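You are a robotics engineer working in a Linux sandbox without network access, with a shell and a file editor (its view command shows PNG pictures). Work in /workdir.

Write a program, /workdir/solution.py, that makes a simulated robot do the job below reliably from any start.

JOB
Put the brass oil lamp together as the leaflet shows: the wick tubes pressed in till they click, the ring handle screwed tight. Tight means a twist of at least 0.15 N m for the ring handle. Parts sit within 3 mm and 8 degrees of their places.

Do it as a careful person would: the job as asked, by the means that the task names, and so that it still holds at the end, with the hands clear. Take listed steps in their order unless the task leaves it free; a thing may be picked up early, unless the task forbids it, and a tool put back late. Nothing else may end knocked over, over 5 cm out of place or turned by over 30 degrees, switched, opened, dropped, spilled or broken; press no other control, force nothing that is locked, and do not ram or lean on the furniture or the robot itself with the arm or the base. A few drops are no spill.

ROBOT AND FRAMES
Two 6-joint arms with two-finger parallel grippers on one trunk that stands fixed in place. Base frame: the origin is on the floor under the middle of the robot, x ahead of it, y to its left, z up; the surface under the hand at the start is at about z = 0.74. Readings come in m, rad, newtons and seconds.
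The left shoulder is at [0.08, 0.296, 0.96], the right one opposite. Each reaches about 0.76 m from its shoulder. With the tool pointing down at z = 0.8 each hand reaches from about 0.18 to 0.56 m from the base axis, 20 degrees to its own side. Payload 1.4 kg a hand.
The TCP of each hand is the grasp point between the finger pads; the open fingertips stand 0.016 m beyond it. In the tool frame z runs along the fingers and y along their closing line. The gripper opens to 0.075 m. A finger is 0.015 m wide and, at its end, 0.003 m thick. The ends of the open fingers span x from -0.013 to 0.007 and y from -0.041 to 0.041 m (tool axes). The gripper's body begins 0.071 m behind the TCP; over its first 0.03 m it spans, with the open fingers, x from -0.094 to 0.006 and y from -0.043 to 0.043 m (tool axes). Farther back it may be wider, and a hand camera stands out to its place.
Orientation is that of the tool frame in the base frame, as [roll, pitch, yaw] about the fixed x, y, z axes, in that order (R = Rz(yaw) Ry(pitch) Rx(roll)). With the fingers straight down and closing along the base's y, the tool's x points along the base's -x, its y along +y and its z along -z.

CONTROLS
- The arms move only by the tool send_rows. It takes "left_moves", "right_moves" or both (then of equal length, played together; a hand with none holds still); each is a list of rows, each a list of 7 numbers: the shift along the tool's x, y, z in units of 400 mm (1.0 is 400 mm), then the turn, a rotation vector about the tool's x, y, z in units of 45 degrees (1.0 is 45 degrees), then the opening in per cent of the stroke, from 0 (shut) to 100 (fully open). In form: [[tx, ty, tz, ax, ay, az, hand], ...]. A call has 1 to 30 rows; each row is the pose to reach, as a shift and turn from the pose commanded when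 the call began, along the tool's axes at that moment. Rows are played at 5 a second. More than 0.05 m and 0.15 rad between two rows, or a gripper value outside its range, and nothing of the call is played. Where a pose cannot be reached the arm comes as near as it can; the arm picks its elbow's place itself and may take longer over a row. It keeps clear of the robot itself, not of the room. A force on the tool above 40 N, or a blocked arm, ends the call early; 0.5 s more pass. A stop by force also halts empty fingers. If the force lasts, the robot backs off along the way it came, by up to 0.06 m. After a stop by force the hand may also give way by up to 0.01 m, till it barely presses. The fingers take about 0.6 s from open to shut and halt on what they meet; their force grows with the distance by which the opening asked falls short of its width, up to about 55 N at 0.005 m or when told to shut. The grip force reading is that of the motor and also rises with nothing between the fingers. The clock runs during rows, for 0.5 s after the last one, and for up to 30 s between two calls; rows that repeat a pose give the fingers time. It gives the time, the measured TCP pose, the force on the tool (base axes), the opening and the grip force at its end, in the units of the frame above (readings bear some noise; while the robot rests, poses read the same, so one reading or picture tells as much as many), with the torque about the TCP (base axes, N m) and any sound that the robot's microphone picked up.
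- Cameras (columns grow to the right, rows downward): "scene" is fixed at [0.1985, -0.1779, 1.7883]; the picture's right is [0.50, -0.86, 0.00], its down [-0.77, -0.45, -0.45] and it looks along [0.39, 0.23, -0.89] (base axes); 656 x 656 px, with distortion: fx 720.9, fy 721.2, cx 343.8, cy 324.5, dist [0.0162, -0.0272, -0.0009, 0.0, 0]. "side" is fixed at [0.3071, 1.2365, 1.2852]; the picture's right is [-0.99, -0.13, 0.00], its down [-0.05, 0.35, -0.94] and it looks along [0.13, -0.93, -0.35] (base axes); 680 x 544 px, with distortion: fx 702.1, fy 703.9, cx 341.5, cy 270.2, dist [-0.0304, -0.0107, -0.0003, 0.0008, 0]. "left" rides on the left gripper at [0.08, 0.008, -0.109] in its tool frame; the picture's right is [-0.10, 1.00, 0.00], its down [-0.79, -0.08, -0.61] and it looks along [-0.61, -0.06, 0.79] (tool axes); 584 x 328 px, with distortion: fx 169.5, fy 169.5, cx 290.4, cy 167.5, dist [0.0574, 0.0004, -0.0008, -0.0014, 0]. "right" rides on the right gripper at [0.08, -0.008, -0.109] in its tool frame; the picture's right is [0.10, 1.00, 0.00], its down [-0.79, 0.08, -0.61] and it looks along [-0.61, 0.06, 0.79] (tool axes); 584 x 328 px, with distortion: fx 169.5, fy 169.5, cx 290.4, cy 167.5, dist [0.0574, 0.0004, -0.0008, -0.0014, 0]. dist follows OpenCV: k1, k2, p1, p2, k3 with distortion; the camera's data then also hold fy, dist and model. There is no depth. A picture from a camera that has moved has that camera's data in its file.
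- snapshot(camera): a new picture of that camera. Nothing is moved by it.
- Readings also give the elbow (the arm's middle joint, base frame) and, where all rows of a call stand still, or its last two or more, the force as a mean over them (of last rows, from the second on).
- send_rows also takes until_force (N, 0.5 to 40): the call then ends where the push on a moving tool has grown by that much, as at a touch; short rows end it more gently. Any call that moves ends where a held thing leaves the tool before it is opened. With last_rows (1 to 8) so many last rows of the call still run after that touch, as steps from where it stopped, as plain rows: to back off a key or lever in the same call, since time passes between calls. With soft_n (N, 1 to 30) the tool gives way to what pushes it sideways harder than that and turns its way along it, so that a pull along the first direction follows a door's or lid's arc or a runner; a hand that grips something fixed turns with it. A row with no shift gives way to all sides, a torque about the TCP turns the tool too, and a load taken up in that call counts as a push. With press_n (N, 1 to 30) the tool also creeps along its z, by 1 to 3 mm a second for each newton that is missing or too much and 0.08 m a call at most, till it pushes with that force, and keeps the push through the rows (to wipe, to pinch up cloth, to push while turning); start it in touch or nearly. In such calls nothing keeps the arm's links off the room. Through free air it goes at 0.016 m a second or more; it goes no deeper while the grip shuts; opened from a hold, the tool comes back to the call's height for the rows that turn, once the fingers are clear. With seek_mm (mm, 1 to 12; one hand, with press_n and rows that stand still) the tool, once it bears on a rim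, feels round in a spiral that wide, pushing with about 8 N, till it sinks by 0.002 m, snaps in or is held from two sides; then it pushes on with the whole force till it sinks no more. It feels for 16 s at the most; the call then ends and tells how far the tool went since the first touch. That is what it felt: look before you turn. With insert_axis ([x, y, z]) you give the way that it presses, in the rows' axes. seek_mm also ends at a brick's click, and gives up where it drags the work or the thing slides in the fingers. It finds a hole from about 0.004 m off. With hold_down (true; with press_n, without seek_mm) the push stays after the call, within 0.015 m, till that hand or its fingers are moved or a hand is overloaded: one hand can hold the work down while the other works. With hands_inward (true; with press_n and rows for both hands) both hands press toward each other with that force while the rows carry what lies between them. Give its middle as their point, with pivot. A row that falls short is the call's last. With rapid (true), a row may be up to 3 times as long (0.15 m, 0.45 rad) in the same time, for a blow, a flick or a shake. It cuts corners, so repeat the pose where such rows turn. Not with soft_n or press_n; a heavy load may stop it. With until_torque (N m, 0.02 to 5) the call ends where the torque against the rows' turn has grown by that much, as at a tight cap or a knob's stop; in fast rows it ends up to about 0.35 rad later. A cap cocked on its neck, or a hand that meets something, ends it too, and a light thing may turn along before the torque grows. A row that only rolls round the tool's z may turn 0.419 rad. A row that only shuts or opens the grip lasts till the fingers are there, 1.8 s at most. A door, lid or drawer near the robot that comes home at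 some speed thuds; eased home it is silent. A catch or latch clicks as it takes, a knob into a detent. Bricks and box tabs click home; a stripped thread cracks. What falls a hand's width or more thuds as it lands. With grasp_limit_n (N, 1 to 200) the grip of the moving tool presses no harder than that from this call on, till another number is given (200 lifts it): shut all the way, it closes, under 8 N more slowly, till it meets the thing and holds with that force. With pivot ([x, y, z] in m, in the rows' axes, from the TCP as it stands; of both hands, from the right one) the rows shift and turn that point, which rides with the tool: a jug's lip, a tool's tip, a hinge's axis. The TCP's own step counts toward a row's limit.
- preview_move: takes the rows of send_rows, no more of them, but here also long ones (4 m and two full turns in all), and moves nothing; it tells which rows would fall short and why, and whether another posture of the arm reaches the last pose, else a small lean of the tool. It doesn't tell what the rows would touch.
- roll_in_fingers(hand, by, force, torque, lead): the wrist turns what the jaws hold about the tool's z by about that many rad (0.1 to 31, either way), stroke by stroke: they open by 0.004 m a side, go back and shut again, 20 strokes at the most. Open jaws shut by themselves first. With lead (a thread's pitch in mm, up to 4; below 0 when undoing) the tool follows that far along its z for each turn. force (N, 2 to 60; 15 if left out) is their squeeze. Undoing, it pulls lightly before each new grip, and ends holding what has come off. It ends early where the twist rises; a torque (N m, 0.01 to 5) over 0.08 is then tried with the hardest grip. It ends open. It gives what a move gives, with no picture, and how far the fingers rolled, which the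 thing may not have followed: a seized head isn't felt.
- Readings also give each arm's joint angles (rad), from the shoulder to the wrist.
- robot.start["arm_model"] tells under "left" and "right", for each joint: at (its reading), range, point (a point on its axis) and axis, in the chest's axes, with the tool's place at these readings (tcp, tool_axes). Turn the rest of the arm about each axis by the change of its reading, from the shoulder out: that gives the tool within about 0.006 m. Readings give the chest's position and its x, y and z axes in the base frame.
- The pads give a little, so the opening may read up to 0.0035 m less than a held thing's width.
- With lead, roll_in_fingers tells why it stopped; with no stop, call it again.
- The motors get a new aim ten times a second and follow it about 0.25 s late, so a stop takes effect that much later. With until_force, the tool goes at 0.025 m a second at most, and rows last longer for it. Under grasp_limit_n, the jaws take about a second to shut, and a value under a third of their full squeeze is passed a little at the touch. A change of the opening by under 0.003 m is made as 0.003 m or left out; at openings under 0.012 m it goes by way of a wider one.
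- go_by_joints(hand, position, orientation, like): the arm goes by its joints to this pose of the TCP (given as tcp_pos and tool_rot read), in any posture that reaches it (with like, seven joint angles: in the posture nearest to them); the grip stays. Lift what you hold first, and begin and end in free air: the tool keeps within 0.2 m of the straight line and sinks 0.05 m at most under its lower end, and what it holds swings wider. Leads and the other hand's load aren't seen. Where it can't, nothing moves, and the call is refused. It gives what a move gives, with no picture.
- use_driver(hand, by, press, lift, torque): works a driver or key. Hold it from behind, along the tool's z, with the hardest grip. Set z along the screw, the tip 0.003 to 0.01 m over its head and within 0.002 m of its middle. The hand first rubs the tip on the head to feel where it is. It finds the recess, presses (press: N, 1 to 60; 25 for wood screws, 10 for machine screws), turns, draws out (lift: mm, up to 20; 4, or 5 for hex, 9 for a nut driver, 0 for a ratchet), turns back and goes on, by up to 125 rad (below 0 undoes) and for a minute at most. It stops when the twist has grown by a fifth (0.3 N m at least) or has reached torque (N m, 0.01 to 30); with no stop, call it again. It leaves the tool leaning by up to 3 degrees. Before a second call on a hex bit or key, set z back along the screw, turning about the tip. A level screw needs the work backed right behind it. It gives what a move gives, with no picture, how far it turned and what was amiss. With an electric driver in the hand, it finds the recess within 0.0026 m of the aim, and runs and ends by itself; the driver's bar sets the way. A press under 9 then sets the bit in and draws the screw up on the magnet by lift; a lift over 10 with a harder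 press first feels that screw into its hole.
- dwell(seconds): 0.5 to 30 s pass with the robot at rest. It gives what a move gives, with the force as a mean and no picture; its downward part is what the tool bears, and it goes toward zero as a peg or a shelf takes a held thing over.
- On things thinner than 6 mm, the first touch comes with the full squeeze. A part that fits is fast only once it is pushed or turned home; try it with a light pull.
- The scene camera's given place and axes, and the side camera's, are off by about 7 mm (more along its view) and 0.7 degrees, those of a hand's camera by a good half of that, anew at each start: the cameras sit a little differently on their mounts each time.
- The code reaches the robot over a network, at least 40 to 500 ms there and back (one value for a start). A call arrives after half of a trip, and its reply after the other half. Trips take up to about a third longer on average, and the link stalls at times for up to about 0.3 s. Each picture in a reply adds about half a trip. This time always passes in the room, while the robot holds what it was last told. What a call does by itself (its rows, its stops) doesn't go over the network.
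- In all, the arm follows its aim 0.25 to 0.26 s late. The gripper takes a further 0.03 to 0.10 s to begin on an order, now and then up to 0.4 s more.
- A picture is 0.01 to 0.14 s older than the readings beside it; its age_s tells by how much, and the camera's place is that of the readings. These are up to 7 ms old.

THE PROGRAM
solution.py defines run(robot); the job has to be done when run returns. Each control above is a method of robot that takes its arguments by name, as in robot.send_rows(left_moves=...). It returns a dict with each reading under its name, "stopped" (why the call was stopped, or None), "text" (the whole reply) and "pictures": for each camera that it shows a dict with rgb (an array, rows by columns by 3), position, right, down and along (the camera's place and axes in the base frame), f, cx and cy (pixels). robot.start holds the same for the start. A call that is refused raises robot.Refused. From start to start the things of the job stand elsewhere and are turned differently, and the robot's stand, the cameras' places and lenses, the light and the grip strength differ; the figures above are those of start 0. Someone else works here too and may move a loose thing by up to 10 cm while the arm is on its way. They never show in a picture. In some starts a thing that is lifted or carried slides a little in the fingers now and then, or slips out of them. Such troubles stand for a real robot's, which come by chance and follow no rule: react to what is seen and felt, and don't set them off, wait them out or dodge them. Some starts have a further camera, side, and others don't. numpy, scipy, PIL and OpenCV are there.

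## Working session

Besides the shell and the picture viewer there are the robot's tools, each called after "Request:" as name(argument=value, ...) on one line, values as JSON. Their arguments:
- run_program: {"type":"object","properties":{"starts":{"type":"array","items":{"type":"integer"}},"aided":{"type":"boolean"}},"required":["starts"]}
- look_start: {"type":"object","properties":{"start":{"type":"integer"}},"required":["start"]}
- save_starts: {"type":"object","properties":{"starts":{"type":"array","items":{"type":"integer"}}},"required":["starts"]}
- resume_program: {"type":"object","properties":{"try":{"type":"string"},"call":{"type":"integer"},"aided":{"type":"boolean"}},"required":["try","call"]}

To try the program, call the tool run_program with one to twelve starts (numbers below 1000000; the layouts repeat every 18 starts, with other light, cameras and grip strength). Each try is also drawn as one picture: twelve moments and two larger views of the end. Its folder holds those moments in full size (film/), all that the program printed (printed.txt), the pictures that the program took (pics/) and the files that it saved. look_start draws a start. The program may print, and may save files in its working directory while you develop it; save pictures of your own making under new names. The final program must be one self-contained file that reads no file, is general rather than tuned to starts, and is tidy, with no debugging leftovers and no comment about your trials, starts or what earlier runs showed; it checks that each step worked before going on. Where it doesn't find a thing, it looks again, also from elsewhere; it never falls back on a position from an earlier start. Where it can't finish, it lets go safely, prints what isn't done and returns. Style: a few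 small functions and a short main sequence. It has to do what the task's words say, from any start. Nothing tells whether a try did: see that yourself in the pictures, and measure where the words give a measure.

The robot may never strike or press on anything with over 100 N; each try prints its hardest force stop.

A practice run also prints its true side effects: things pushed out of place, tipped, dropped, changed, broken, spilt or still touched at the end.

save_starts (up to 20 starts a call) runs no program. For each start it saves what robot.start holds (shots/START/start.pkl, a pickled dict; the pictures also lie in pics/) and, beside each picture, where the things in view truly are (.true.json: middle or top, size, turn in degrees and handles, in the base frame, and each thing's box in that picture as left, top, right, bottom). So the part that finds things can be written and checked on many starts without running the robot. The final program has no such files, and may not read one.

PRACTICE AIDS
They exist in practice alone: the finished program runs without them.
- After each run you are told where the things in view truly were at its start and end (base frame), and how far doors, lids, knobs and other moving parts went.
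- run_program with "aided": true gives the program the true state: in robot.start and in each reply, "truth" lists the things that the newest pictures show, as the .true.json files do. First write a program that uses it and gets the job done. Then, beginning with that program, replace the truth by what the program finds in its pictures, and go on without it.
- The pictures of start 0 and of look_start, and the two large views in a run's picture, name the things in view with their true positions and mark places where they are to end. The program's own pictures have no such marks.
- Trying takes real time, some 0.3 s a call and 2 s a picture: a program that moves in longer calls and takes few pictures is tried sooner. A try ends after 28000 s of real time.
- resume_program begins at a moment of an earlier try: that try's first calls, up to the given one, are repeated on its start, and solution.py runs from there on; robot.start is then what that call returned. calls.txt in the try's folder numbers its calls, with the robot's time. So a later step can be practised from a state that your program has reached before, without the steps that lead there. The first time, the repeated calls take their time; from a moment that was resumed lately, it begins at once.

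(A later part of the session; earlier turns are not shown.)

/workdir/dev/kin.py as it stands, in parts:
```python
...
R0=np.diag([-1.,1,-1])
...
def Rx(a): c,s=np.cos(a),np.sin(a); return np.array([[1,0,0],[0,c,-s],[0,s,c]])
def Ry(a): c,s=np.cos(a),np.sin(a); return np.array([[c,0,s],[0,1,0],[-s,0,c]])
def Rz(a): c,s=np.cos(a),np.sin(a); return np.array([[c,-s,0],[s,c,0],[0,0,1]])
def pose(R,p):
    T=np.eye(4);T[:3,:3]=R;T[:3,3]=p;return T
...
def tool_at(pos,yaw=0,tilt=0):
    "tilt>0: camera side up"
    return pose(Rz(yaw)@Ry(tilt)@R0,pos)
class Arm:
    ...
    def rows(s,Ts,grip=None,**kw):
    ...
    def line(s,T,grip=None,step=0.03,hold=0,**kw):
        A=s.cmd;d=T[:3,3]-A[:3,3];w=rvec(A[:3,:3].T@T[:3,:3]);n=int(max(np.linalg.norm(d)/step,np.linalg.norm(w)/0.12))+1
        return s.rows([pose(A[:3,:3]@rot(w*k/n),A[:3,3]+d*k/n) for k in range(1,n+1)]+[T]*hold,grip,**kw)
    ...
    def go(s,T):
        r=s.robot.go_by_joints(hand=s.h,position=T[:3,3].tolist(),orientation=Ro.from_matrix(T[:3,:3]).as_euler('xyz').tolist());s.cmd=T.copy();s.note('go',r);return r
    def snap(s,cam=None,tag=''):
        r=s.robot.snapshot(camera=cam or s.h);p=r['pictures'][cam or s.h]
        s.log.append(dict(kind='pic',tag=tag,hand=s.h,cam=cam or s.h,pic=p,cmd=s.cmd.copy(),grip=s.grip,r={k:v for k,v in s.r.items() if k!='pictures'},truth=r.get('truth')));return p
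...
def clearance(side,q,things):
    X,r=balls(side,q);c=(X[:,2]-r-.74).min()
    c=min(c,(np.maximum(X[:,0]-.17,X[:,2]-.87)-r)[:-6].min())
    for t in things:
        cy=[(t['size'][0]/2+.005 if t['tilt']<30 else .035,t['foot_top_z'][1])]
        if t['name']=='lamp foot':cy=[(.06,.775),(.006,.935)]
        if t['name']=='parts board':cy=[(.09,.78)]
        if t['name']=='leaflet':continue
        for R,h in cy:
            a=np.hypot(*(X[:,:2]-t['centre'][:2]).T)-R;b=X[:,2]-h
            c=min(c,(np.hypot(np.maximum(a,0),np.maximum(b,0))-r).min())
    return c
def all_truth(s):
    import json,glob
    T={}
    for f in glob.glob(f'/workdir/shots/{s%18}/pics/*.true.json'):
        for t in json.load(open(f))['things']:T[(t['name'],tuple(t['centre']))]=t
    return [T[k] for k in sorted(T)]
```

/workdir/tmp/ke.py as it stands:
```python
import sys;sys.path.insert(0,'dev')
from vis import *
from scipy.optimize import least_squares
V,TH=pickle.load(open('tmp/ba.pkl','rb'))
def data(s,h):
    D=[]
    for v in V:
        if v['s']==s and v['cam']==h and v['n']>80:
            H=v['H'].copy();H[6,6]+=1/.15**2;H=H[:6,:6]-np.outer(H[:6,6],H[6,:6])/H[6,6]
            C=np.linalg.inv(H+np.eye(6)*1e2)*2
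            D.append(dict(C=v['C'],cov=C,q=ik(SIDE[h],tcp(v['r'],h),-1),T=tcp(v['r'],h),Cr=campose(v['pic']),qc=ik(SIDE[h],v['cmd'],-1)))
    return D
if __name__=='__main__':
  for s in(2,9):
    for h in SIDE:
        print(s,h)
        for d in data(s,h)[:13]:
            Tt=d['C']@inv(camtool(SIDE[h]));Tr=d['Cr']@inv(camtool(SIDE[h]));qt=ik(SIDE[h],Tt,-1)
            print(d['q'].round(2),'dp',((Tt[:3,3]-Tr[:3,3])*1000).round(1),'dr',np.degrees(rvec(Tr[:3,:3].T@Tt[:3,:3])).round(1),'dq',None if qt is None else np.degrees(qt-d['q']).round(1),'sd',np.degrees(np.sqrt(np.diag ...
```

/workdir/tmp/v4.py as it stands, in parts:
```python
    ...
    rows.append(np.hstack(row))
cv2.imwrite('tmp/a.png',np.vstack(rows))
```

```bash
cd /workdir; cat dev/vis.py dev/shapes.py; cat tmp/tr.py; cat tmp/ke2.py
```

```text
from kin import *
def lathe(profile,at=(0,0),n=36,step=3.0):
    p=np.array(profile,float);pts=[p[:1]]
    for a,b in zip(p,p[1:]):
        k=int(np.ceil(np.linalg.norm(b-a)/step));pts.append(a+(b-a)*np.arange(1,k+1)[:,None]/k)
    r,z=np.vstack(pts).T;t=np.arange(n)*2*np.pi/n
    return np.stack([at[0]+np.outer(r,np.cos(t)),at[1]+np.outer(r,np.sin(t)),np.outer(z,np.ones(n))],-1)/1000
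def pipe(path,r,n=16):
    p=np.array(path,float);d=np.gradient(p,axis=0);d/=np.linalg.norm(d,axis=1)[:,None];t=np.arange(n)*2*np.pi/n
    u=np.c_[d[:,1],0*d[:,0],-d[:,0]];c=np.c_[p[:,0],0*p[:,0],p[:,1]]
    return (c[:,None]+r*(u[:,None]*np.cos(t)[:,None]+np.array([0,1,0])*np.sin(t)[:,None]))/1000
class Shape:
    def __init__(s,grids,white=()):
        s.grids=grids;s.V=np.vstack([g.reshape(-1,3) for g in grids]);E=[];F=[];N=[];Cn=[];M=[];s.bands=[];v0=f0=0
        for k,g in enumerate(grids):
            m,n=g.shape[:2];vi=v0+np.arange(m*n).reshape(m,n);fi=f0+np.arange((m-1)*n).reshape(m-1,n);h=np.roll(g,-1,1)
            N.append(np.cross(h[:-1]-g[1:],h[1:]-g[:-1]).reshape(-1,3));Cn.append(((g[1:]+g[:-1]+h[1:]+h[:-1])/4).reshape(-1,3))
            E+=[np.c_[vi[:-1].ravel(),vi[1:].ravel()],np.c_[vi[1:-1].ravel(),np.roll(vi,-1,1)[1:-1].ravel()]]
            F+=[np.c_[fi.ravel(),np.roll(fi,1,1).ravel()],np.c_[fi[:-1].ravel(),fi[1:].ravel()]]
            M.append(np.full(len(E[-1])+len(E[-2]),int(k in white)))
            s.bands+=[vi[i:i+2].ravel() for i in range(m-1)];v0+=m*n;f0+=(m-1)*n
        s.E=np.vstack(E);s.F=np.vstack(F);s.N=np.vstack(N);s.N/=np.linalg.norm(s.N,axis=1)[:,None]+1e-15;s.D=(s.N*np.vstack(Cn)).sum(1);s.M=np.concatenate(M)
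        s.mid=(s.V.min(0)+s.V.max(0))/2;s.rad=np.linalg.norm(s.V-s.mid,axis=1).max()
def pix(p,Y):
    z=np.maximum(Y[...,2],1e-3);x=np.clip(Y[...,0]/z,-3,3);y=np.clip(Y[...,1]/z,-3,3);r2=np.minimum(x*x+y*y,p.get('r2',4))
    k1,k2,p1,p2=p['dist'][:4];g=1+k1*r2+k2*r2*r2
    return np.stack([p['f']*(x*g+2*p1*x*y+p2*(r2+2*x*x))+p['cx'],p['fy']*(y*g+p1*(r2+2*y*y)+2*p2*x*y)+p['cy']],-1)
def apply(T,X): return X@T[:3,:3].T+T[:3,3]
SS=3
def draw(mask,p,shape,A,val=1):
    Y=apply(A,shape.V);U=np.round(((pix(p,Y)+.5)*SS-.5)*8).astype(np.int32)
    for b in shape.bands:
        if Y[b,2].min()>.02: cv2.fillConvexPoly(mask,cv2.convexHull(U[b]),val,8,3)
def outline(p,shape,A,mask,gap=1.5):
    eye=inv(A)[:3,3];f=shape.N@eye-shape.D;k=np.nonzero(f[shape.F[:,0]]*f[shape.F[:,1]]<0)[0]
    Y=apply(A,shape.V[shape.E[k]]);U=pix(p,Y);d=U[:,1]-U[:,0];ln=np.linalg.norm(d,axis=1)
    cnt=np.floor(ln/gap+(k*.618)%1).astype(int)*(Y[:,:,2].min(1)>.05)
    i=np.repeat(np.arange(len(k)),cnt);t=((np.arange(len(i))-np.repeat(np.cumsum(cnt)-cnt,cnt)+.5)/cnt[i])[:,None];k=k[i]
    X=shape.V[shape.E[k,0]]*(1-t)+shape.V[shape.E[k,1]]*t;u=pix(p,apply(A,X));n=np.c_[d[i,1],-d[i,0]]/ln[i,None]
    out=pix(p,apply(A,X+1e-4*shape.N[shape.F[k]].sum(1)))-u;n*=np.sign((out*n).sum(1))[:,None]
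    H,W=p['rgb'].shape[:2];ok=(u>3).all(1)&(u<[W-4,H-4]).all(1)
    for s_ in(.9,2.2):
        v=np.clip(np.round((u+n*s_+.5)*SS-.5).astype(int),0,[W*SS-1,H*SS-1]);ok&=mask[v[:,1],v[:,0]]==0
    return X[ok],u[ok],n[ok],shape.M[k][ok],k[ok],t[ok]
def feats(p):
    if 'feat' not in p:
        f=p['rgb'].astype(np.float32);sub=f[::3,::3].reshape(-1,3);g=sub.mean(1)
        gray=sub[(np.ptp(sub,axis=1)<.3*g+4)&(g>45)&(g<235)]
        wb=np.median(gray/gray.mean(1)[:,None],0).astype(np.float32);top=f.min(2)>250
        f=np.where(top[...,None],f,f/wb);c=.6*f[...,0]+.4*f[...,1]-f[...,2];lum=f.mean(2)
        b=cv2.GaussianBlur(f,(0,0),.5);r,gr,bl=b[...,0],b[...,1],b[...,2]
        sat=(.6*r+.4*gr-bl)/(np.minimum(r,200)+12)
        hue=np.clip(((gr-bl)/(np.abs(r-bl)+1)-.3)/.15,0,1)*np.clip((r-gr+14)/8,0,1)
        brass=np.clip((sat-.14)/.24,0,1)*np.maximum(hue,np.clip((sat-.5)/.1,0,1))
        p['brass']=brass.astype(np.float32);p['sat']=sat
        p['feat']=np.dstack([c,lum,brass]).astype(np.float32)
    return p['feat']
def edges(p,u,n,mat,reach):
    s=np.arange(-reach-2.5,reach+2.6,.5);U=(u[:,None]+n[:,None]*s[:,None]).astype(np.float32)
    S=cv2.remap(feats(p),U[...,0],U[...,1],cv2.INTER_LINEAR,borderMode=cv2.BORDER_REPLICATE)
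    D=S[:,:-2]-S[:,2:];g=np.hypot(np.maximum(D[...,0],0),LUMW*D[...,1]);s=s[1:-1]
    b=S[...,2];inner=np.maximum(b[:,1:-9],b[:,3:-7]);outer=np.minimum(b[:,9:-1],b[:,10:])
    lin=S[:,3:-7,1];glint=(lin>1.5*S[:,9:-1,1])&(D[:,4:-4,1]>15)
    G=g[:,4:-4];peak=(G>=g[:,3:-5])&(G>g[:,5:-3])&(G>4)
    good=np.where(mat[:,None]==1,glint*(inner<.5),np.maximum(np.clip(inner-outer-.35,0,.4)/.4,.5*glint*(outer<.2)*(lin>200)))
    score=peak*good*G**.3*np.exp(-.5*(s[4:-4]/reach)**2)
    j=score.argmax(1);r=np.arange(len(j));ok=score[r,j]>0
    k=j[:,None]+4+np.arange(-3,4);w=D[r[:,None],k,:2]*[1,LUMW];w=(w*w[:,3:4]).sum(2);w=np.maximum(w-.35*w[:,3:4],0)
    d=s[j+4]+(w*np.arange(-3,4)*.5).sum(1)/(w.sum(1)+1e-9)
    return d,ok
LUMW=.7
def flow(p,Y):
    "pixel motion of camera-frame points under a camera-frame twist"
    u=pix(p,Y);J=np.stack([(pix(p,Y+1e-5*e)-u)*1e5 for e in np.eye(3)],-1)
    return np.concatenate([J,np.cross(Y[:,None],J)],-1)
def cem(p,u,n,J,rng,rounds=7,N=600):
    "J: pixel motion per unit of the whitened state"
    feats(p);m=J.shape[2];mu=np.zeros(m);C=np.eye(m);H,W=p['brass'].shape
    spread=np.sqrt((J**2).sum((1,2)).mean())
    for k in range(rounds):
        x=mu+rng.standard_normal((N*(4 if k==0 else 1),m))@np.linalg.cholesky(C).T*(1.3 if k==0 else 1.2);x[0]=mu
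        sg=float(np.clip(np.sqrt(np.einsum('pam,mn,pan->p',J,C,J).mean())/5,.6,3))
        B=cv2.GaussianBlur(p['brass'],(0,0),sg);U=(u+(x@J.reshape(-1,m).T).reshape(len(x),-1,2)).astype(np.float32);o=(n*(sg+.7)).astype(np.float32)
        sc=(cv2.remap(B,U-o,None,cv2.INTER_LINEAR)-cv2.remap(B,U+o,None,cv2.INTER_LINEAR)).mean(1)-.002*(x*x).sum(1)
        e=x[np.argsort(-sc)[:30]];mu=e[:10].mean(0);C=(e-mu).T@(e-mu)/30*.8+.1*C
    return mu,sc.max()
def twist(x): return pose(rot(x[3:]),x[:3])
def show(p,items,S=3,reach=2):
    im=cv2.resize((255*(p['rgb'][:,:,::-1]/255.)**.8).astype(np.uint8),None,fx=S,fy=S,interpolation=cv2.INTER_CUBIC)
    H,W=p['rgb'].shape[:2];mask=np.zeros((H*SS,W*SS),np.uint8)
    for sh,A in items: draw(mask,p,sh,A)
    for sh,A in items:
        X,u,n,mat=outline(p,sh,A,mask)[:4]
        if not len(X):continue
        d,ok=edges(p,u,n,mat,reach)
        for a,o in zip(u,ok):cv2.circle(im,tuple(np.round(((a+.5)*S-.5)*8).astype(int)),8 if S>2 else 5,(0,255,0) if o else (0,0,255),-1,16,3)
    return im
from vis import *
PAR=dict(
 foot=[(0,0),(57,0),(57,4),(52,7),(49,8),(47,11),(35,15),(22,20),(14,27),(16,31),(16,34),(4,34),(4,193),(3,194),(0,194)],
 stem=[(0,0),(15.5,0),(15.5,5),(11,9),(12.5,19),(15,30),(15.5,38),(14.5,46),(11.5,55),(11,61),(15.5,65),(15.5,70),(0,70)],
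 font=[(0,0),(14,0),(14,5),(22,11),(28,19),(31,28),(30,36),(26,42),(21,45),(21,56),(0,56)],
 socket=[(0,22),(5,23),(9.5,28),(9.5,46),(0,46)],
 arm=[(26,28),(32,25.5),(38,23.5),(44,24),(50,25),(56,26)],
 armr=[(4.5,60)],
 cover=[(0,0),(25,0),(25,6),(23,11),(18,16),(12,19.5),(8,21),(8,25),(0,25)],
 tube=[(0,0),(4,0),(5,1),(5,13),(9,13),(9,26),(5,30),(0,30)],
 wick=[(0,29),(3,29),(3,36),(2,38),(0,38.5)],
 nut=[(0,0),(11,0),(11,15),(6,18),(0,18)],
 loop=[(22,39.5),(4.3,0)])
def build(P,fixed=False):
    st=1e9 if fixed else 3.0
    L=lambda p,**k:lathe(p,step=st,**k)
    r,Rs=P['armr'][0];(Rr,zc),(rr,_)=P['loop'];t=np.linspace(-np.pi/2,1.5*np.pi,41)
    font=[L(P['font'])]
    for k in range(3):
        font+=[g@Rz(k*2*np.pi/3).T for g in(L(P['socket'],at=(Rs,0),n=24),pipe(P['arm'],r))]
    return dict(foot=[L(P['foot'],n=60)],stem=[L(P['stem'])],font=font,cover=[L(P['cover'])],tube=[L(P['tube'],n=24),L(P['wick'],n=16)],
      ring=[L(P['nut'],n=24),pipe(np.c_[Rr*np.cos(t),zc+Rr*np.sin(t)],rr)])
def make(P): return {k:Shape(g,(1,) if k=='tube' else ()) for k,g in build(P,True).items()}
NAME={'lamp foot':'foot','lamp stem':'stem','oil font':'font','font cover':'cover','wick tube':'tube','ring handle':'ring'}
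import json,glob
for s in range(18):
    T={}
    for f in glob.glob(f'shots/{s}/pics/*.true.json'):
        for t in json.load(open(f))['things']:
            T[(t['name'],tuple(t['centre']))]=t
    print('start',s)
    for k in sorted(T):
        t=T[k];print('   ',t['name'].ljust(12),t['centre'],t['size'],t['yaw'],t['tilt'],t['foot_top_z'],{a:b for a,b in t.items() if a not in('name','centre','size','yaw','tilt','foot_top_z','box')} or '')
import sys;sys.path.insert(0,'dev');sys.path.insert(0,'tmp')
from ke import *
def torque(side,q):
    T,P,A=chain(side,q);m=[(1.5,(P[1]+P[2])/2,2),(1.0,(P[2]+P[3])/2,3),(.45,P[3]*.5+P[4]*.5,4),(.9,P[4]+T[:3,2]*.05,5)]
    t=np.zeros(6)
    for w,c,k in m:
        for j in range(k):t[j]+=np.cross(c-P[j],[0,0,-9.81*w])@A[j]
    return t
def basis(side,d,terms):
    "columns: world twist at tcp"
    q=d['q'];J=jac(side,q);T=fk(side,q);R=T[:3,:3];p=T[:3,3];B=[];S=[];N=[]
    Jr=J.copy();Jr[:3]=0;Jp=J.copy();Jp[3:]=0;R6=np.kron(np.eye(2),R)
    def add(n,M,s):
        if n in terms:B.append(M);S.extend(np.broadcast_to(s,M.shape[1]));N.extend([n]*M.shape[1])
    add('tool',R6,[.005]*3+[.01]*3);add('off',J,.04);add('offR',Jr,.04);add('offP',Jp,.02)
    add('grav',(J*torque(side,q))[:,1:5],.01);add('gravR',(Jr*torque(side,q))[:,1:5],.01)
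    add('base',np.eye(6)[:,:3],.01);add('baseR',np.eye(6)[:,3:],.03)
    add('scale',J*(q-[0,.7,1.3,.8,0,0]),.02);add('scaleR',Jr*(q-[0,.7,1.3,.8,0,0]),.02)
    add('sin',np.c_[J*np.sin(q),J*np.cos(q)],.02)
    add('play',J*np.sign(d['qc']-q),.01);add('soft',J*(d['qc']-q),1.)
    r=p-[.4,.2*side,.9]
    add('lin',np.hstack([np.eye(6)[:,:3]*a for a in r]),.03);add('linR',np.hstack([np.eye(6)[:,3:]*a for a in r]),.1)
    add('quad',np.hstack([np.eye(6)[:,:3]*r[i]*r[j] for i in range(3) for j in range(i+1)]),.1)
    add('rad',np.r_[np.array([np.cos(q[0]),np.sin(q[0]),0]),0,0,0][:,None],.01)
    T_,P,A=chain(side,q)
    ln=[(P[2]-P[1]),(P[3]-P[2]),(P[4]-P[3])]
    add('len',np.array([np.r_[a/np.linalg.norm(a),0,0,0] for a in ln]).T,.003)
    add('gsign',J*np.tanh(torque(side,q)/.1),.01)
    def tw(a,c):return np.r_[np.cross(a,p-c),a]
    add('bend',np.array([tw(a,c) for a,c in[(np.eye(3)[0],P[0]),(np.eye(3)[1],P[0])]]).T,.01)
    rad=np.array([np.cos(q[0]),np.sin(q[0]),0]);u=[a/np.linalg.norm(a) for a in ln]
    add('axes',np.array([tw(rad,P[1]),tw(u[0],P[2]),tw(np.cross(u[0],A[1]),P[2]),tw(u[1],P[3]),tw(np.cross(u[1],A[1]),P[3]),tw(u[2],P[4]),tw(np.cross(A[4],A[5]),P[4])]).T,.005)
    add('sin2',np.c_[J*np.sin(2*q),J*np.cos(2*q)],.005)
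    add('sin3',np.c_[J*np.sin(3*q),J*np.cos(3*q)],.004)
    add('sinp',np.eye(6)[:,:3]@np.hstack([np.eye(3)*f(a*12) for a in r for f in(np.sin,np.cos)]),.001)
    return np.hstack(B),np.array(S),N
def err(side,d):
    K=camtool(side);Tt=d['C']@inv(K);Tr=d['Cr']@inv(K)
    e=np.r_[Tt[:3,3]-Tr[:3,3],rvec(Tt[:3,:3]@Tr[:3,:3].T)]
    R=d['C'][:3,:3];t=inv(K)[:3,3];M=np.block([[R,R@np.cross(t,np.eye(3))],[np.zeros((3,3)),R]])
    return e,M@d['cov']@M.T
def fit(s,h,terms,verbose=False):
    side=SIDE[h];D=data(s,h);E=[err(side,d) for d in D];B=[basis(side,d,terms) for d in D];S=B[0][1]
    W=[np.linalg.inv(np.linalg.cholesky(c+np.diag([.0004**2]*3+[.002**2]*3))) for e,c in E];w=np.ones(len(D))
    for it in range(8):
        A=np.vstack([k*a@b[0]*S for k,a,b in zip(w,W,B)]);y=np.concatenate([k*a@e[0] for k,a,e in zip(w,W,E)])
        Hi=np.linalg.inv(A.T@A+np.eye(len(S)));x=Hi@A.T@y
        r=np.array([e[0]-b[0]@(x*S) for e,b in zip(E,B)]);chi=np.array([np.linalg.norm(a@k)/6**.5 for a,k in zip(W,r)]);w=1/np.sqrt(1+(chi/max(2*np.median(chi),1))**4)
    loo=[]
    for i in range(len(D)):
        a=A[6*i:6*i+6];x2=x-Hi@a.T@np.linalg.solve(np.eye(6)-a@Hi@a.T,y[6*i:6*i+6]-a@x);loo.append(E[i][0]-B[i][0]@(x2*S))
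    loo=np.array(loo)
    if verbose:
        for t in terms:print('  ',t,(x*S*1000)[np.array(B[0][2])==t].round(1))
    return np.median(np.linalg.norm(loo[:,:3],axis=1))*1000,np.degrees(np.median(np.linalg.norm(loo[:,3:],axis=1))),np.median(chi)
if __name__=='__main__':
  b='tool off base grav '
  for terms in[b]+[b+t for t in('len','gsign','bend','axes','sin2','sin3','lin','sinp','offP','offP lin','lin sinp','bend lin soft','bend lin play gsign len')]:
    print(terms.ljust(44),' | '.join('%.1f %.2f %.1f'%fit(s,h,terms.split()) for s in(2,9,13) for h in SIDE))
  for s in(2,9,13):
    for h in SIDE:print(s,h);fit(s,h,'tool off base grav lin soft'.split(),True)
```

View /workdir/start0/pics/000_scene.png

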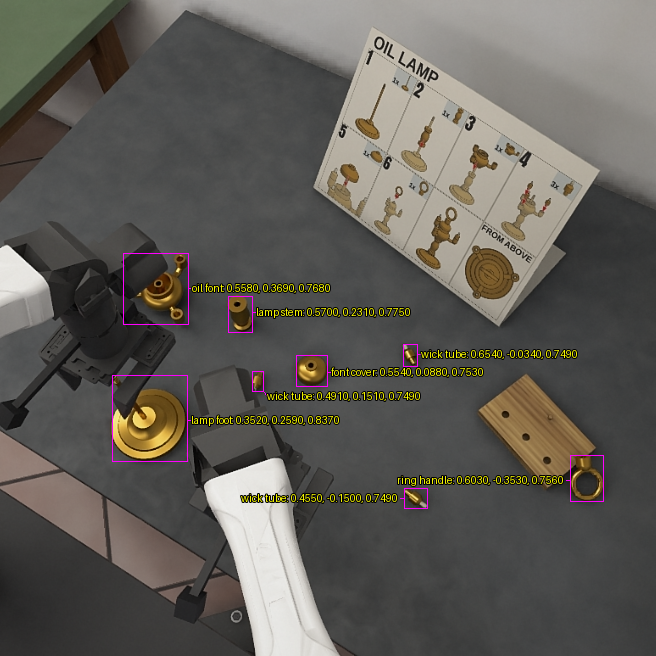

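```bash
cd /workdir; cat > tmp/lay.py <<'E'
import sys;sys.path.insert(0,'dev')
from kin import *
im=np.full((3*330,6*330,3),255,np.uint8)
for s in range(18):
    ox,oy=(s%6)*330,(s//6)*330
    P=lambda x,y:(int(ox+165-y*300),int(oy+320-x*330*300/330))
    cv2.rectangle(im,(ox,oy),(ox+329,oy+329),(200,200,200),1);cv2.putText(im,str(s),(ox+5,oy+20),0,.6,(0,0,0),1)
    for sd in(1,-1):
        for r in(.45,.57):cv2.circle(im[oy:oy+330,ox:ox+330],(int(165-sd*.3*300),int(320-.06*300)),int(r*300),(220,220,220),1)
    for t in all_truth(s):
        x,y=t['centre'][:2];n=t['name'];a=np.radians(t['yaw'])
        if n in('leaflet','parts board'):
            L,Wd=t['size'][:2];c=np.array([[1,1],[1,-1],[-1,-1],[-1,1]])*[L/2,Wd/2]@Rz(a)[:2,:2].T+[x,y]
            cv2.polylines(im,[np.array([P(*k) for k in c])],True,(0,100,160) if n!='leaflet' else (150,150,150),1)
        elif n=='wick tube':
            cv2.arrowedLine(im,P(x-.019*np.cos(a),y-.019*np.sin(a)),P(x+.019*np.cos(a),y+.019*np.sin(a)),(0,0,255),2,tipLength=.3)
        else:
            r={'lamp foot':.057,'lamp stem':.015,'oil font':.06,'font cover':.025,'ring handle':.026}.get(n,.04)
            col={'lamp foot':(0,180,220),'lamp stem':(0,150,0),'oil font':(255,0,0),'font cover':(200,0,200),'ring handle':(0,0,0)}.get(n,(120,120,120))
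            cv2.circle(im,P(x,y),int(r*300),col,2)
            if n=='ring handle':
                d=Rz(a)@Rx(np.radians(t['tilt']))@[0,0,1];cv2.line(im,P(x,y),P(x-.04*d[0],y-.04*d[1]),col,3)
cv2.imwrite('tmp/a.png',im)
E
python tmp/lay.py; python - <<'E'
import json,glob
print(open(glob.glob('/workdir/shots/0/pics/*scene*.true.json')[0]).read()[:2500])
E
```

```text
{"time_s": 0.0, "things": [{"name": "lamp foot", "centre": [0.352, 0.259, 0.837], "size": [0.114, 0.114, 0.194], "yaw": -109.0, "tilt": 0, "foot_top_z": [0.74, 0.934], "box": [112, 375, 187, 461]}, {"name": "lamp stem", "centre": [0.57, 0.231, 0.775], "size": [0.031, 0.031, 0.07], "yaw": 56.0, "tilt": 0, "foot_top_z": [0.74, 0.81], "box": [228, 296, 252, 332]}, {"name": "oil font", "centre": [0.558, 0.369, 0.768], "size": [0.123, 0.109, 0.056], "yaw": 93.0, "tilt": 0, "foot_top_z": [0.74, 0.796], "box": [123, 253, 188, 324]}, {"name": "font cover", "centre": [0.554, 0.088, 0.753], "size": [0.05, 0.05, 0.025], "yaw": 105.0, "tilt": 0, "foot_top_z": [0.74, 0.765], "box": [296, 355, 327, 386]}, {"name": "wick tube", "centre": [0.654, -0.034, 0.749], "size": [0.018, 0.018, 0.038], "yaw": 53.0, "tilt": 90, "foot_top_z": [0.74, 0.758], "box": [403, 344, 417, 366]}, {"name": "wick tube", "centre": [0.491, 0.151, 0.749], "size": [0.018, 0.018, 0.038], "yaw": -164.0, "tilt": 90, "foot_top_z": [0.74, 0.758], "box": [252, 371, 263, 391]}, {"name": "wick tube", "centre": [0.455, -0.15, 0.749], "size": [0.018, 0.018, 0.038], "yaw": -99.0, "tilt": 90, "foot_top_z": [0.74, 0.758], "box": [404, 488, 427, 508]}, {"name": "ring handle", "centre": [0.603, -0.353, 0.756], "size": [0.053, 0.022, 0.066], "yaw": -51.0, "tilt": 117, "foot_top_z": [0.732, 0.781], "box": [570, 455, 603, 501]}]}
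```

View /workdir/tmp/a.png

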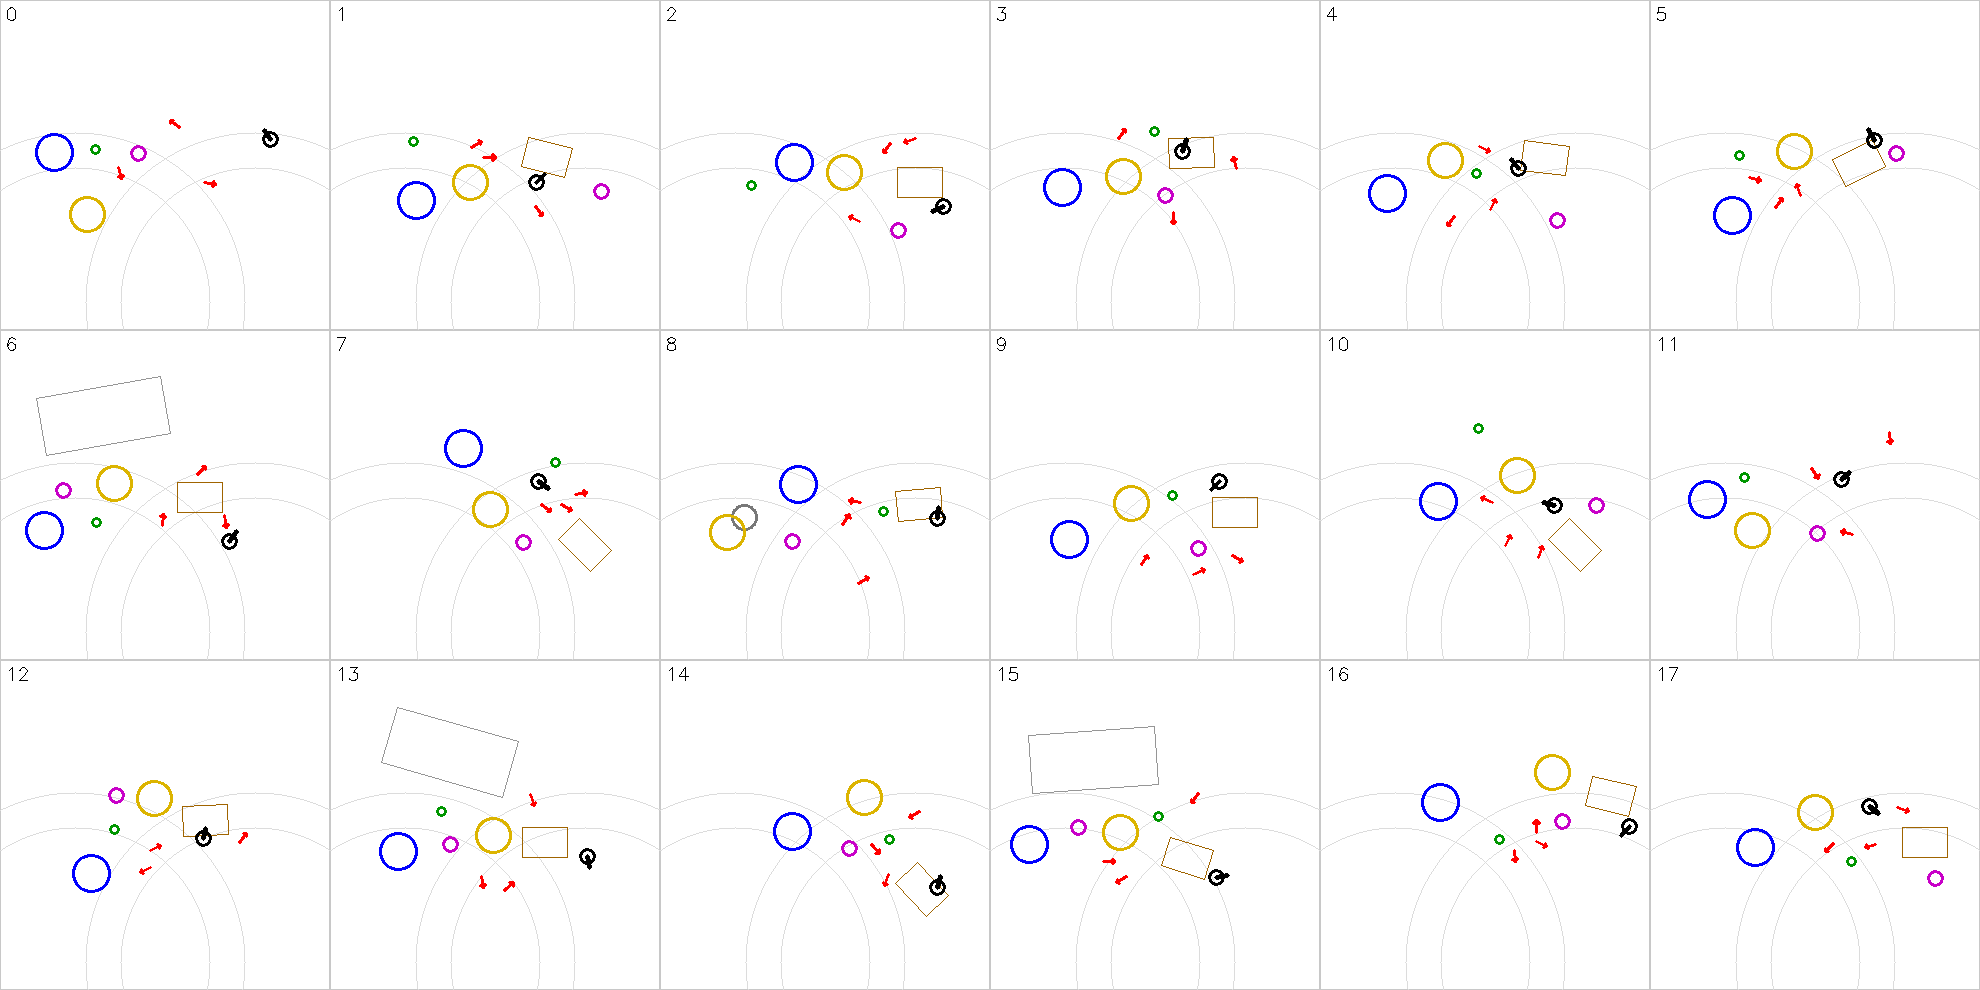

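```bash
cd /workdir; cat tmp/ba0.py; cat > solution.py <<'E'
import sys;sys.path.insert(0,'/workdir/dev')
from kin import *
def run(robot):
    log=[];L=Arm(robot,'left',log);R=Arm(robot,'right',log)
    R.go(tool_at([.25,-.42,1.0],-.3));L.go(tool_at([.30,.08,.97],-.6,-.2))
    for g in(100,70,45,25,0):
        L.rows([L.cmd]*4,g);L.snap(tag=str(g))
    L.go(tool_at([.25,.42,1.0],.3));R.go(tool_at([.30,-.08,.97],.6,-.2))
    for g in(100,70,45,25,0):
        R.rows([R.cmd]*4,g);R.snap(tag=str(g))
    R.rows([R.cmd]*4,25)
    for yaw in(0,1.,2.):
        R.go(tool_at([.33,-.08,.93],yaw,0))
        L.go(pose(Rz(-1.45)@Ry(-1.0)@R0,[.30,.06,1.0]));L.snap(tag='o')
    pickle.dump(log,open('log.pkl','wb'))
E
```

```text
import sys;sys.path.insert(0,'dev')
from shapes import *
import os
if os.path.exists('tmp/par.pkl'):PAR=pickle.load(open('tmp/par.pkl','rb'))
SH=make(PAR)
def truepose(t):
    k=NAME[t['name']];R=Rz(np.radians(t['yaw']));c=np.array(t['centre'])
    if k=='tube':R=R@Ry(np.pi/2);return k,pose(R,c-R@[0,0,.019])
    if k=='ring':R=R@Rx(np.radians(t['tilt']));return k,pose(R,c-R@[0,0,.033])
    if k=='font':R=R@Rz(-np.pi/2);return k,pose(R,[*(c-R@[.015,0,0])[:2],.74])
    return k,pose(R,[*c[:2],.74])
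def fitcam(p,C,th,sig,rng,coarse=True):
    H,W=p['rgb'].shape[:2];x=np.zeros(6);Ci=inv(C);cen=np.array([0,0,.13 if W==584 else 1.0])
    L=np.diag(sig);L[:3,3:]=np.cross(cen,np.eye(3)).T*sig[3]
    for it,reach in enumerate(([0,0] if coarse else [])+[3,2,2,1.5,1.5]):
        V=twist(L@x)@Ci;mask=np.zeros((H*SS,W*SS),np.uint8)
        for k,T in th:draw(mask,p,SH[k],V@T)
        O=[outline(p,SH[k],V@T,mask) for k,T in th]
        Y=np.vstack([apply(V@T,o[0]) for (k,T),o in zip(th,O)]);u,n,mat=[np.concatenate([o[i] for o in O]) for i in(1,2,3)]
        if len(u)<30:return None
        J=flow(p,Y)@L
        if reach==0:
            i=rng.permutation(np.nonzero((mat==0)&(Y[:,2]>.09))[0])[:250]
            if len(i)<20:return None
            f=1 if it==0 else .4
            x=x+f*cem(p,u[i],n[i],J[i]*f,rng)[0];continue
        d,ok=edges(p,u,n,mat,reach);A=np.einsum('pa,pam->pm',n,J)[ok];d=d[ok];dx=np.zeros(6)
        for _ in range(5):
            w=1/(1+((d-A@dx)/(.3*reach))**2);Hs=A.T@(A*w[:,None])
            dx=np.linalg.solve(Hs+np.eye(6),A.T@(w*d)-x)
        x+=dx
    return inv(twist(L@x)@Ci),int((w>.5).sum()),len(u),np.median(np.abs(d-A@dx)) if len(d) else 9
if __name__=='__main__':
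  rng=np.random.default_rng(0);out=[]
  for s in(2,9,13):
    log=pickle.load(open(f'runs/006_start{s}/log.pkl','rb'))
    th=[truepose(t) for t in all_truth(s) if t['name'] in NAME];ims=[]
    for l in [l for l in log if l['kind']=='pic']:
        p=l['pic'];hand=l['cam'] in SIDE
        f=fitcam(p,campose(p),th,np.array([.008]*3+[.045]*3) if hand else np.array([.012]*3+[.01]*3),rng)
        if f is None:continue
        if hand:ims.append(show(p,[(SH[k],inv(f[0])@T) for k,T in th],1))
        out.append(dict(s=s,cam=l['cam'],C=f[0],fit=f[1:],pic={k:v for k,v in p.items() if k not in('feat','brass','sat')},r=l['r'],cmd=l['cmd']))
    0 and print(s,[(o['fit'][0],o['fit'][1],round(float(o['fit'][2]),2)) for o in out if o['s']==s])
    if s==9:cv2.imwrite('tmp/a.png',np.vstack([np.hstack(ims[i:i+3]) for i in (0,3,30)]))
  for s in range(38):
    d=pickle.load(open(f'shots/{s}/start.pkl','rb'));th=[truepose(t) for t in all_truth(s) if t['name'] in NAME]
    for c in('side','scene'):
      p=d['pictures'][c];f=fitcam(p,campose(p),th,np.array([.012]*3+[.01]*3),rng)
      if f:out.append(dict(s=s,cam=c,C=f[0],fit=f[1:],pic={k:v for k,v in p.items() if k not in('feat','brass','sat')}))
  pickle.dump(out,open('tmp/views.pkl','wb'))
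```

Request:
run_program(starts=[3,4,5], aided=true)

```text
start 3: the program ran to its end; ended at 46 s after 34 calls; force stops 0; side effects: none; picture: runs/009_start3/film.png
truly, at the start (base frame, m): lamp foot middle [0.479, 0.104, 0.837], turned -94.0 degrees; lamp stem middle [0.628, 0.003, 0.775], turned 159.0 degrees; oil font middle [0.441, 0.309, 0.768], turned 53.0 degrees; font cover middle [0.415, -0.035, 0.753], turned -94.0 degrees; wick tube middle [0.522, -0.267, 0.749], turned 18.0 degrees; wick tube middle [0.619, 0.11, 0.749], turned -40.0 degrees; wick tube middle [0.339, -0.062, 0.749], turned 176.0 degrees; ring handle middle [0.563, -0.093, 0.766], turned -106.0 degrees; parts board middle [0.556, -0.121, 0.753], turned -88.0 degrees
truly, at the end (base frame, m): lamp foot middle [0.479, 0.104, 0.837], turned -94.0 degrees; lamp stem middle [0.628, 0.003, 0.775], turned 159.0 degrees; oil font middle [0.441, 0.309, 0.768], turned 53.0 degrees; font cover middle [0.415, -0.035, 0.753], turned -94.0 degrees; wick tube middle [0.522, -0.267, 0.749], turned 18.0 degrees; wick tube middle [0.619, 0.11, 0.749], turned -40.0 degrees; wick tube middle [0.339, -0.062, 0.749], turned 176.0 degrees; ring handle middle [0.563, -0.093, 0.766], turned -106.0 degrees; parts board middle [0.556, -0.121, 0.753], turned -88.0 degrees

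start 4: the program ran to its end; ended at 42 s after 34 calls; force stops 0; side effects: none; picture: runs/009_start4/film.png
truly, at the start (base frame, m): lamp foot middle [0.533, 0.132, 0.837], turned -102.0 degrees; lamp stem middle [0.487, 0.029, 0.775], turned -24.0 degrees; oil font middle [0.422, 0.326, 0.768], turned 57.0 degrees; font cover middle [0.331, -0.24, 0.753], turned -154.0 degrees; wick tube middle [0.384, -0.026, 0.749], turned -28.0 degrees; wick tube middle [0.57, 0.002, 0.749], turned -113.0 degrees; wick tube middle [0.329, 0.112, 0.749], turned 143.0 degrees; ring handle middle [0.504, -0.113, 0.754], turned -49.0 degrees; parts board middle [0.539, -0.2, 0.753], turned -97.0 degrees
truly, at the end (base frame, m): lamp foot middle [0.533, 0.132, 0.837], turned -102.0 degrees; lamp stem middle [0.487, 0.029, 0.775], turned -24.0 degrees; oil font middle [0.422, 0.326, 0.768], turned 57.0 degrees; font cover middle [0.331, -0.24, 0.753], turned -154.0 degrees; wick tube middle [0.384, -0.026, 0.749], turned -28.0 degrees; wick tube middle [0.57, 0.002, 0.749], turned -113.0 degrees; wick tube middle [0.329, 0.112, 0.749], turned 143.0 degrees; ring handle middle [0.504, -0.113, 0.754], turned -49.0 degrees; parts board middle [0.539, -0.2, 0.753], turned -97.0 degrees

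start 5: the program ran to its end; ended at 41 s after 34 calls; force stops 0; side effects: none; picture: runs/009_start5/film.png
truly, at the start (base frame, m): lamp foot middle [0.563, 0.068, 0.837], turned 41.0 degrees; lamp stem middle [0.547, 0.253, 0.775], turned 57.0 degrees; oil font middle [0.348, 0.276, 0.768], turned -158.0 degrees; font cover middle [0.554, -0.271, 0.753], turned -57.0 degrees; wick tube middle [0.47, 0.2, 0.749], turned -108.0 degrees; wick tube middle [0.39, 0.12, 0.749], turned -34.0 degrees; wick tube middle [0.434, 0.054, 0.749], turned 22.0 degrees; ring handle middle [0.6, -0.198, 0.755], turned -62.0 degrees; parts board middle [0.524, -0.147, 0.753], turned -64.0 degrees
truly, at the end (base frame, m): lamp foot middle [0.563, 0.068, 0.837], turned 41.0 degrees; lamp stem middle [0.547, 0.253, 0.775], turned 57.0 degrees; oil font middle [0.348, 0.276, 0.768], turned -158.0 degrees; font cover middle [0.554, -0.271, 0.753], turned -57.0 degrees; wick tube middle [0.47, 0.2, 0.749], turned -108.0 degrees; wick tube middle [0.39, 0.12, 0.749], turned -34.0 degrees; wick tube middle [0.434, 0.054, 0.749], turned 22.0 degrees; ring handle middle [0.6, -0.198, 0.755], turned -62.0 degrees; parts board middle [0.524, -0.147, 0.753], turned -64.0 degrees
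```

```bash
cd /workdir; cat > tmp/f0.py <<'E'
import sys;sys.path.insert(0,'dev')
from kin import *
log=[l for l in pickle.load(open('runs/009_start4/log.pkl','rb')) if l['kind']=='pic']
g=lambda l:(255*(l['pic']['rgb'][:,:,::-1]/255.)**.55).astype(np.uint8)
ims=[cv2.resize(g(l),None,fx=1.6,fy=1.6,interpolation=cv2.INTER_CUBIC) for l in [log[i] for i in(0,2,4,10,11,12)]]
print([l['r'][l['hand']+'_grip_width'] for l in log])
cv2.imwrite('tmp/a.png',np.vstack([np.hstack(ims[i:i+2]) for i in(0,2,4)]))
E
python tmp/f0.py
```

```text
[0.0751, 0.0531, 0.0339, 0.0191, 0.0, 0.0751, 0.0531, 0.0339, 0.0191, 0.0, 0.0, 0.0, 0.0]
```

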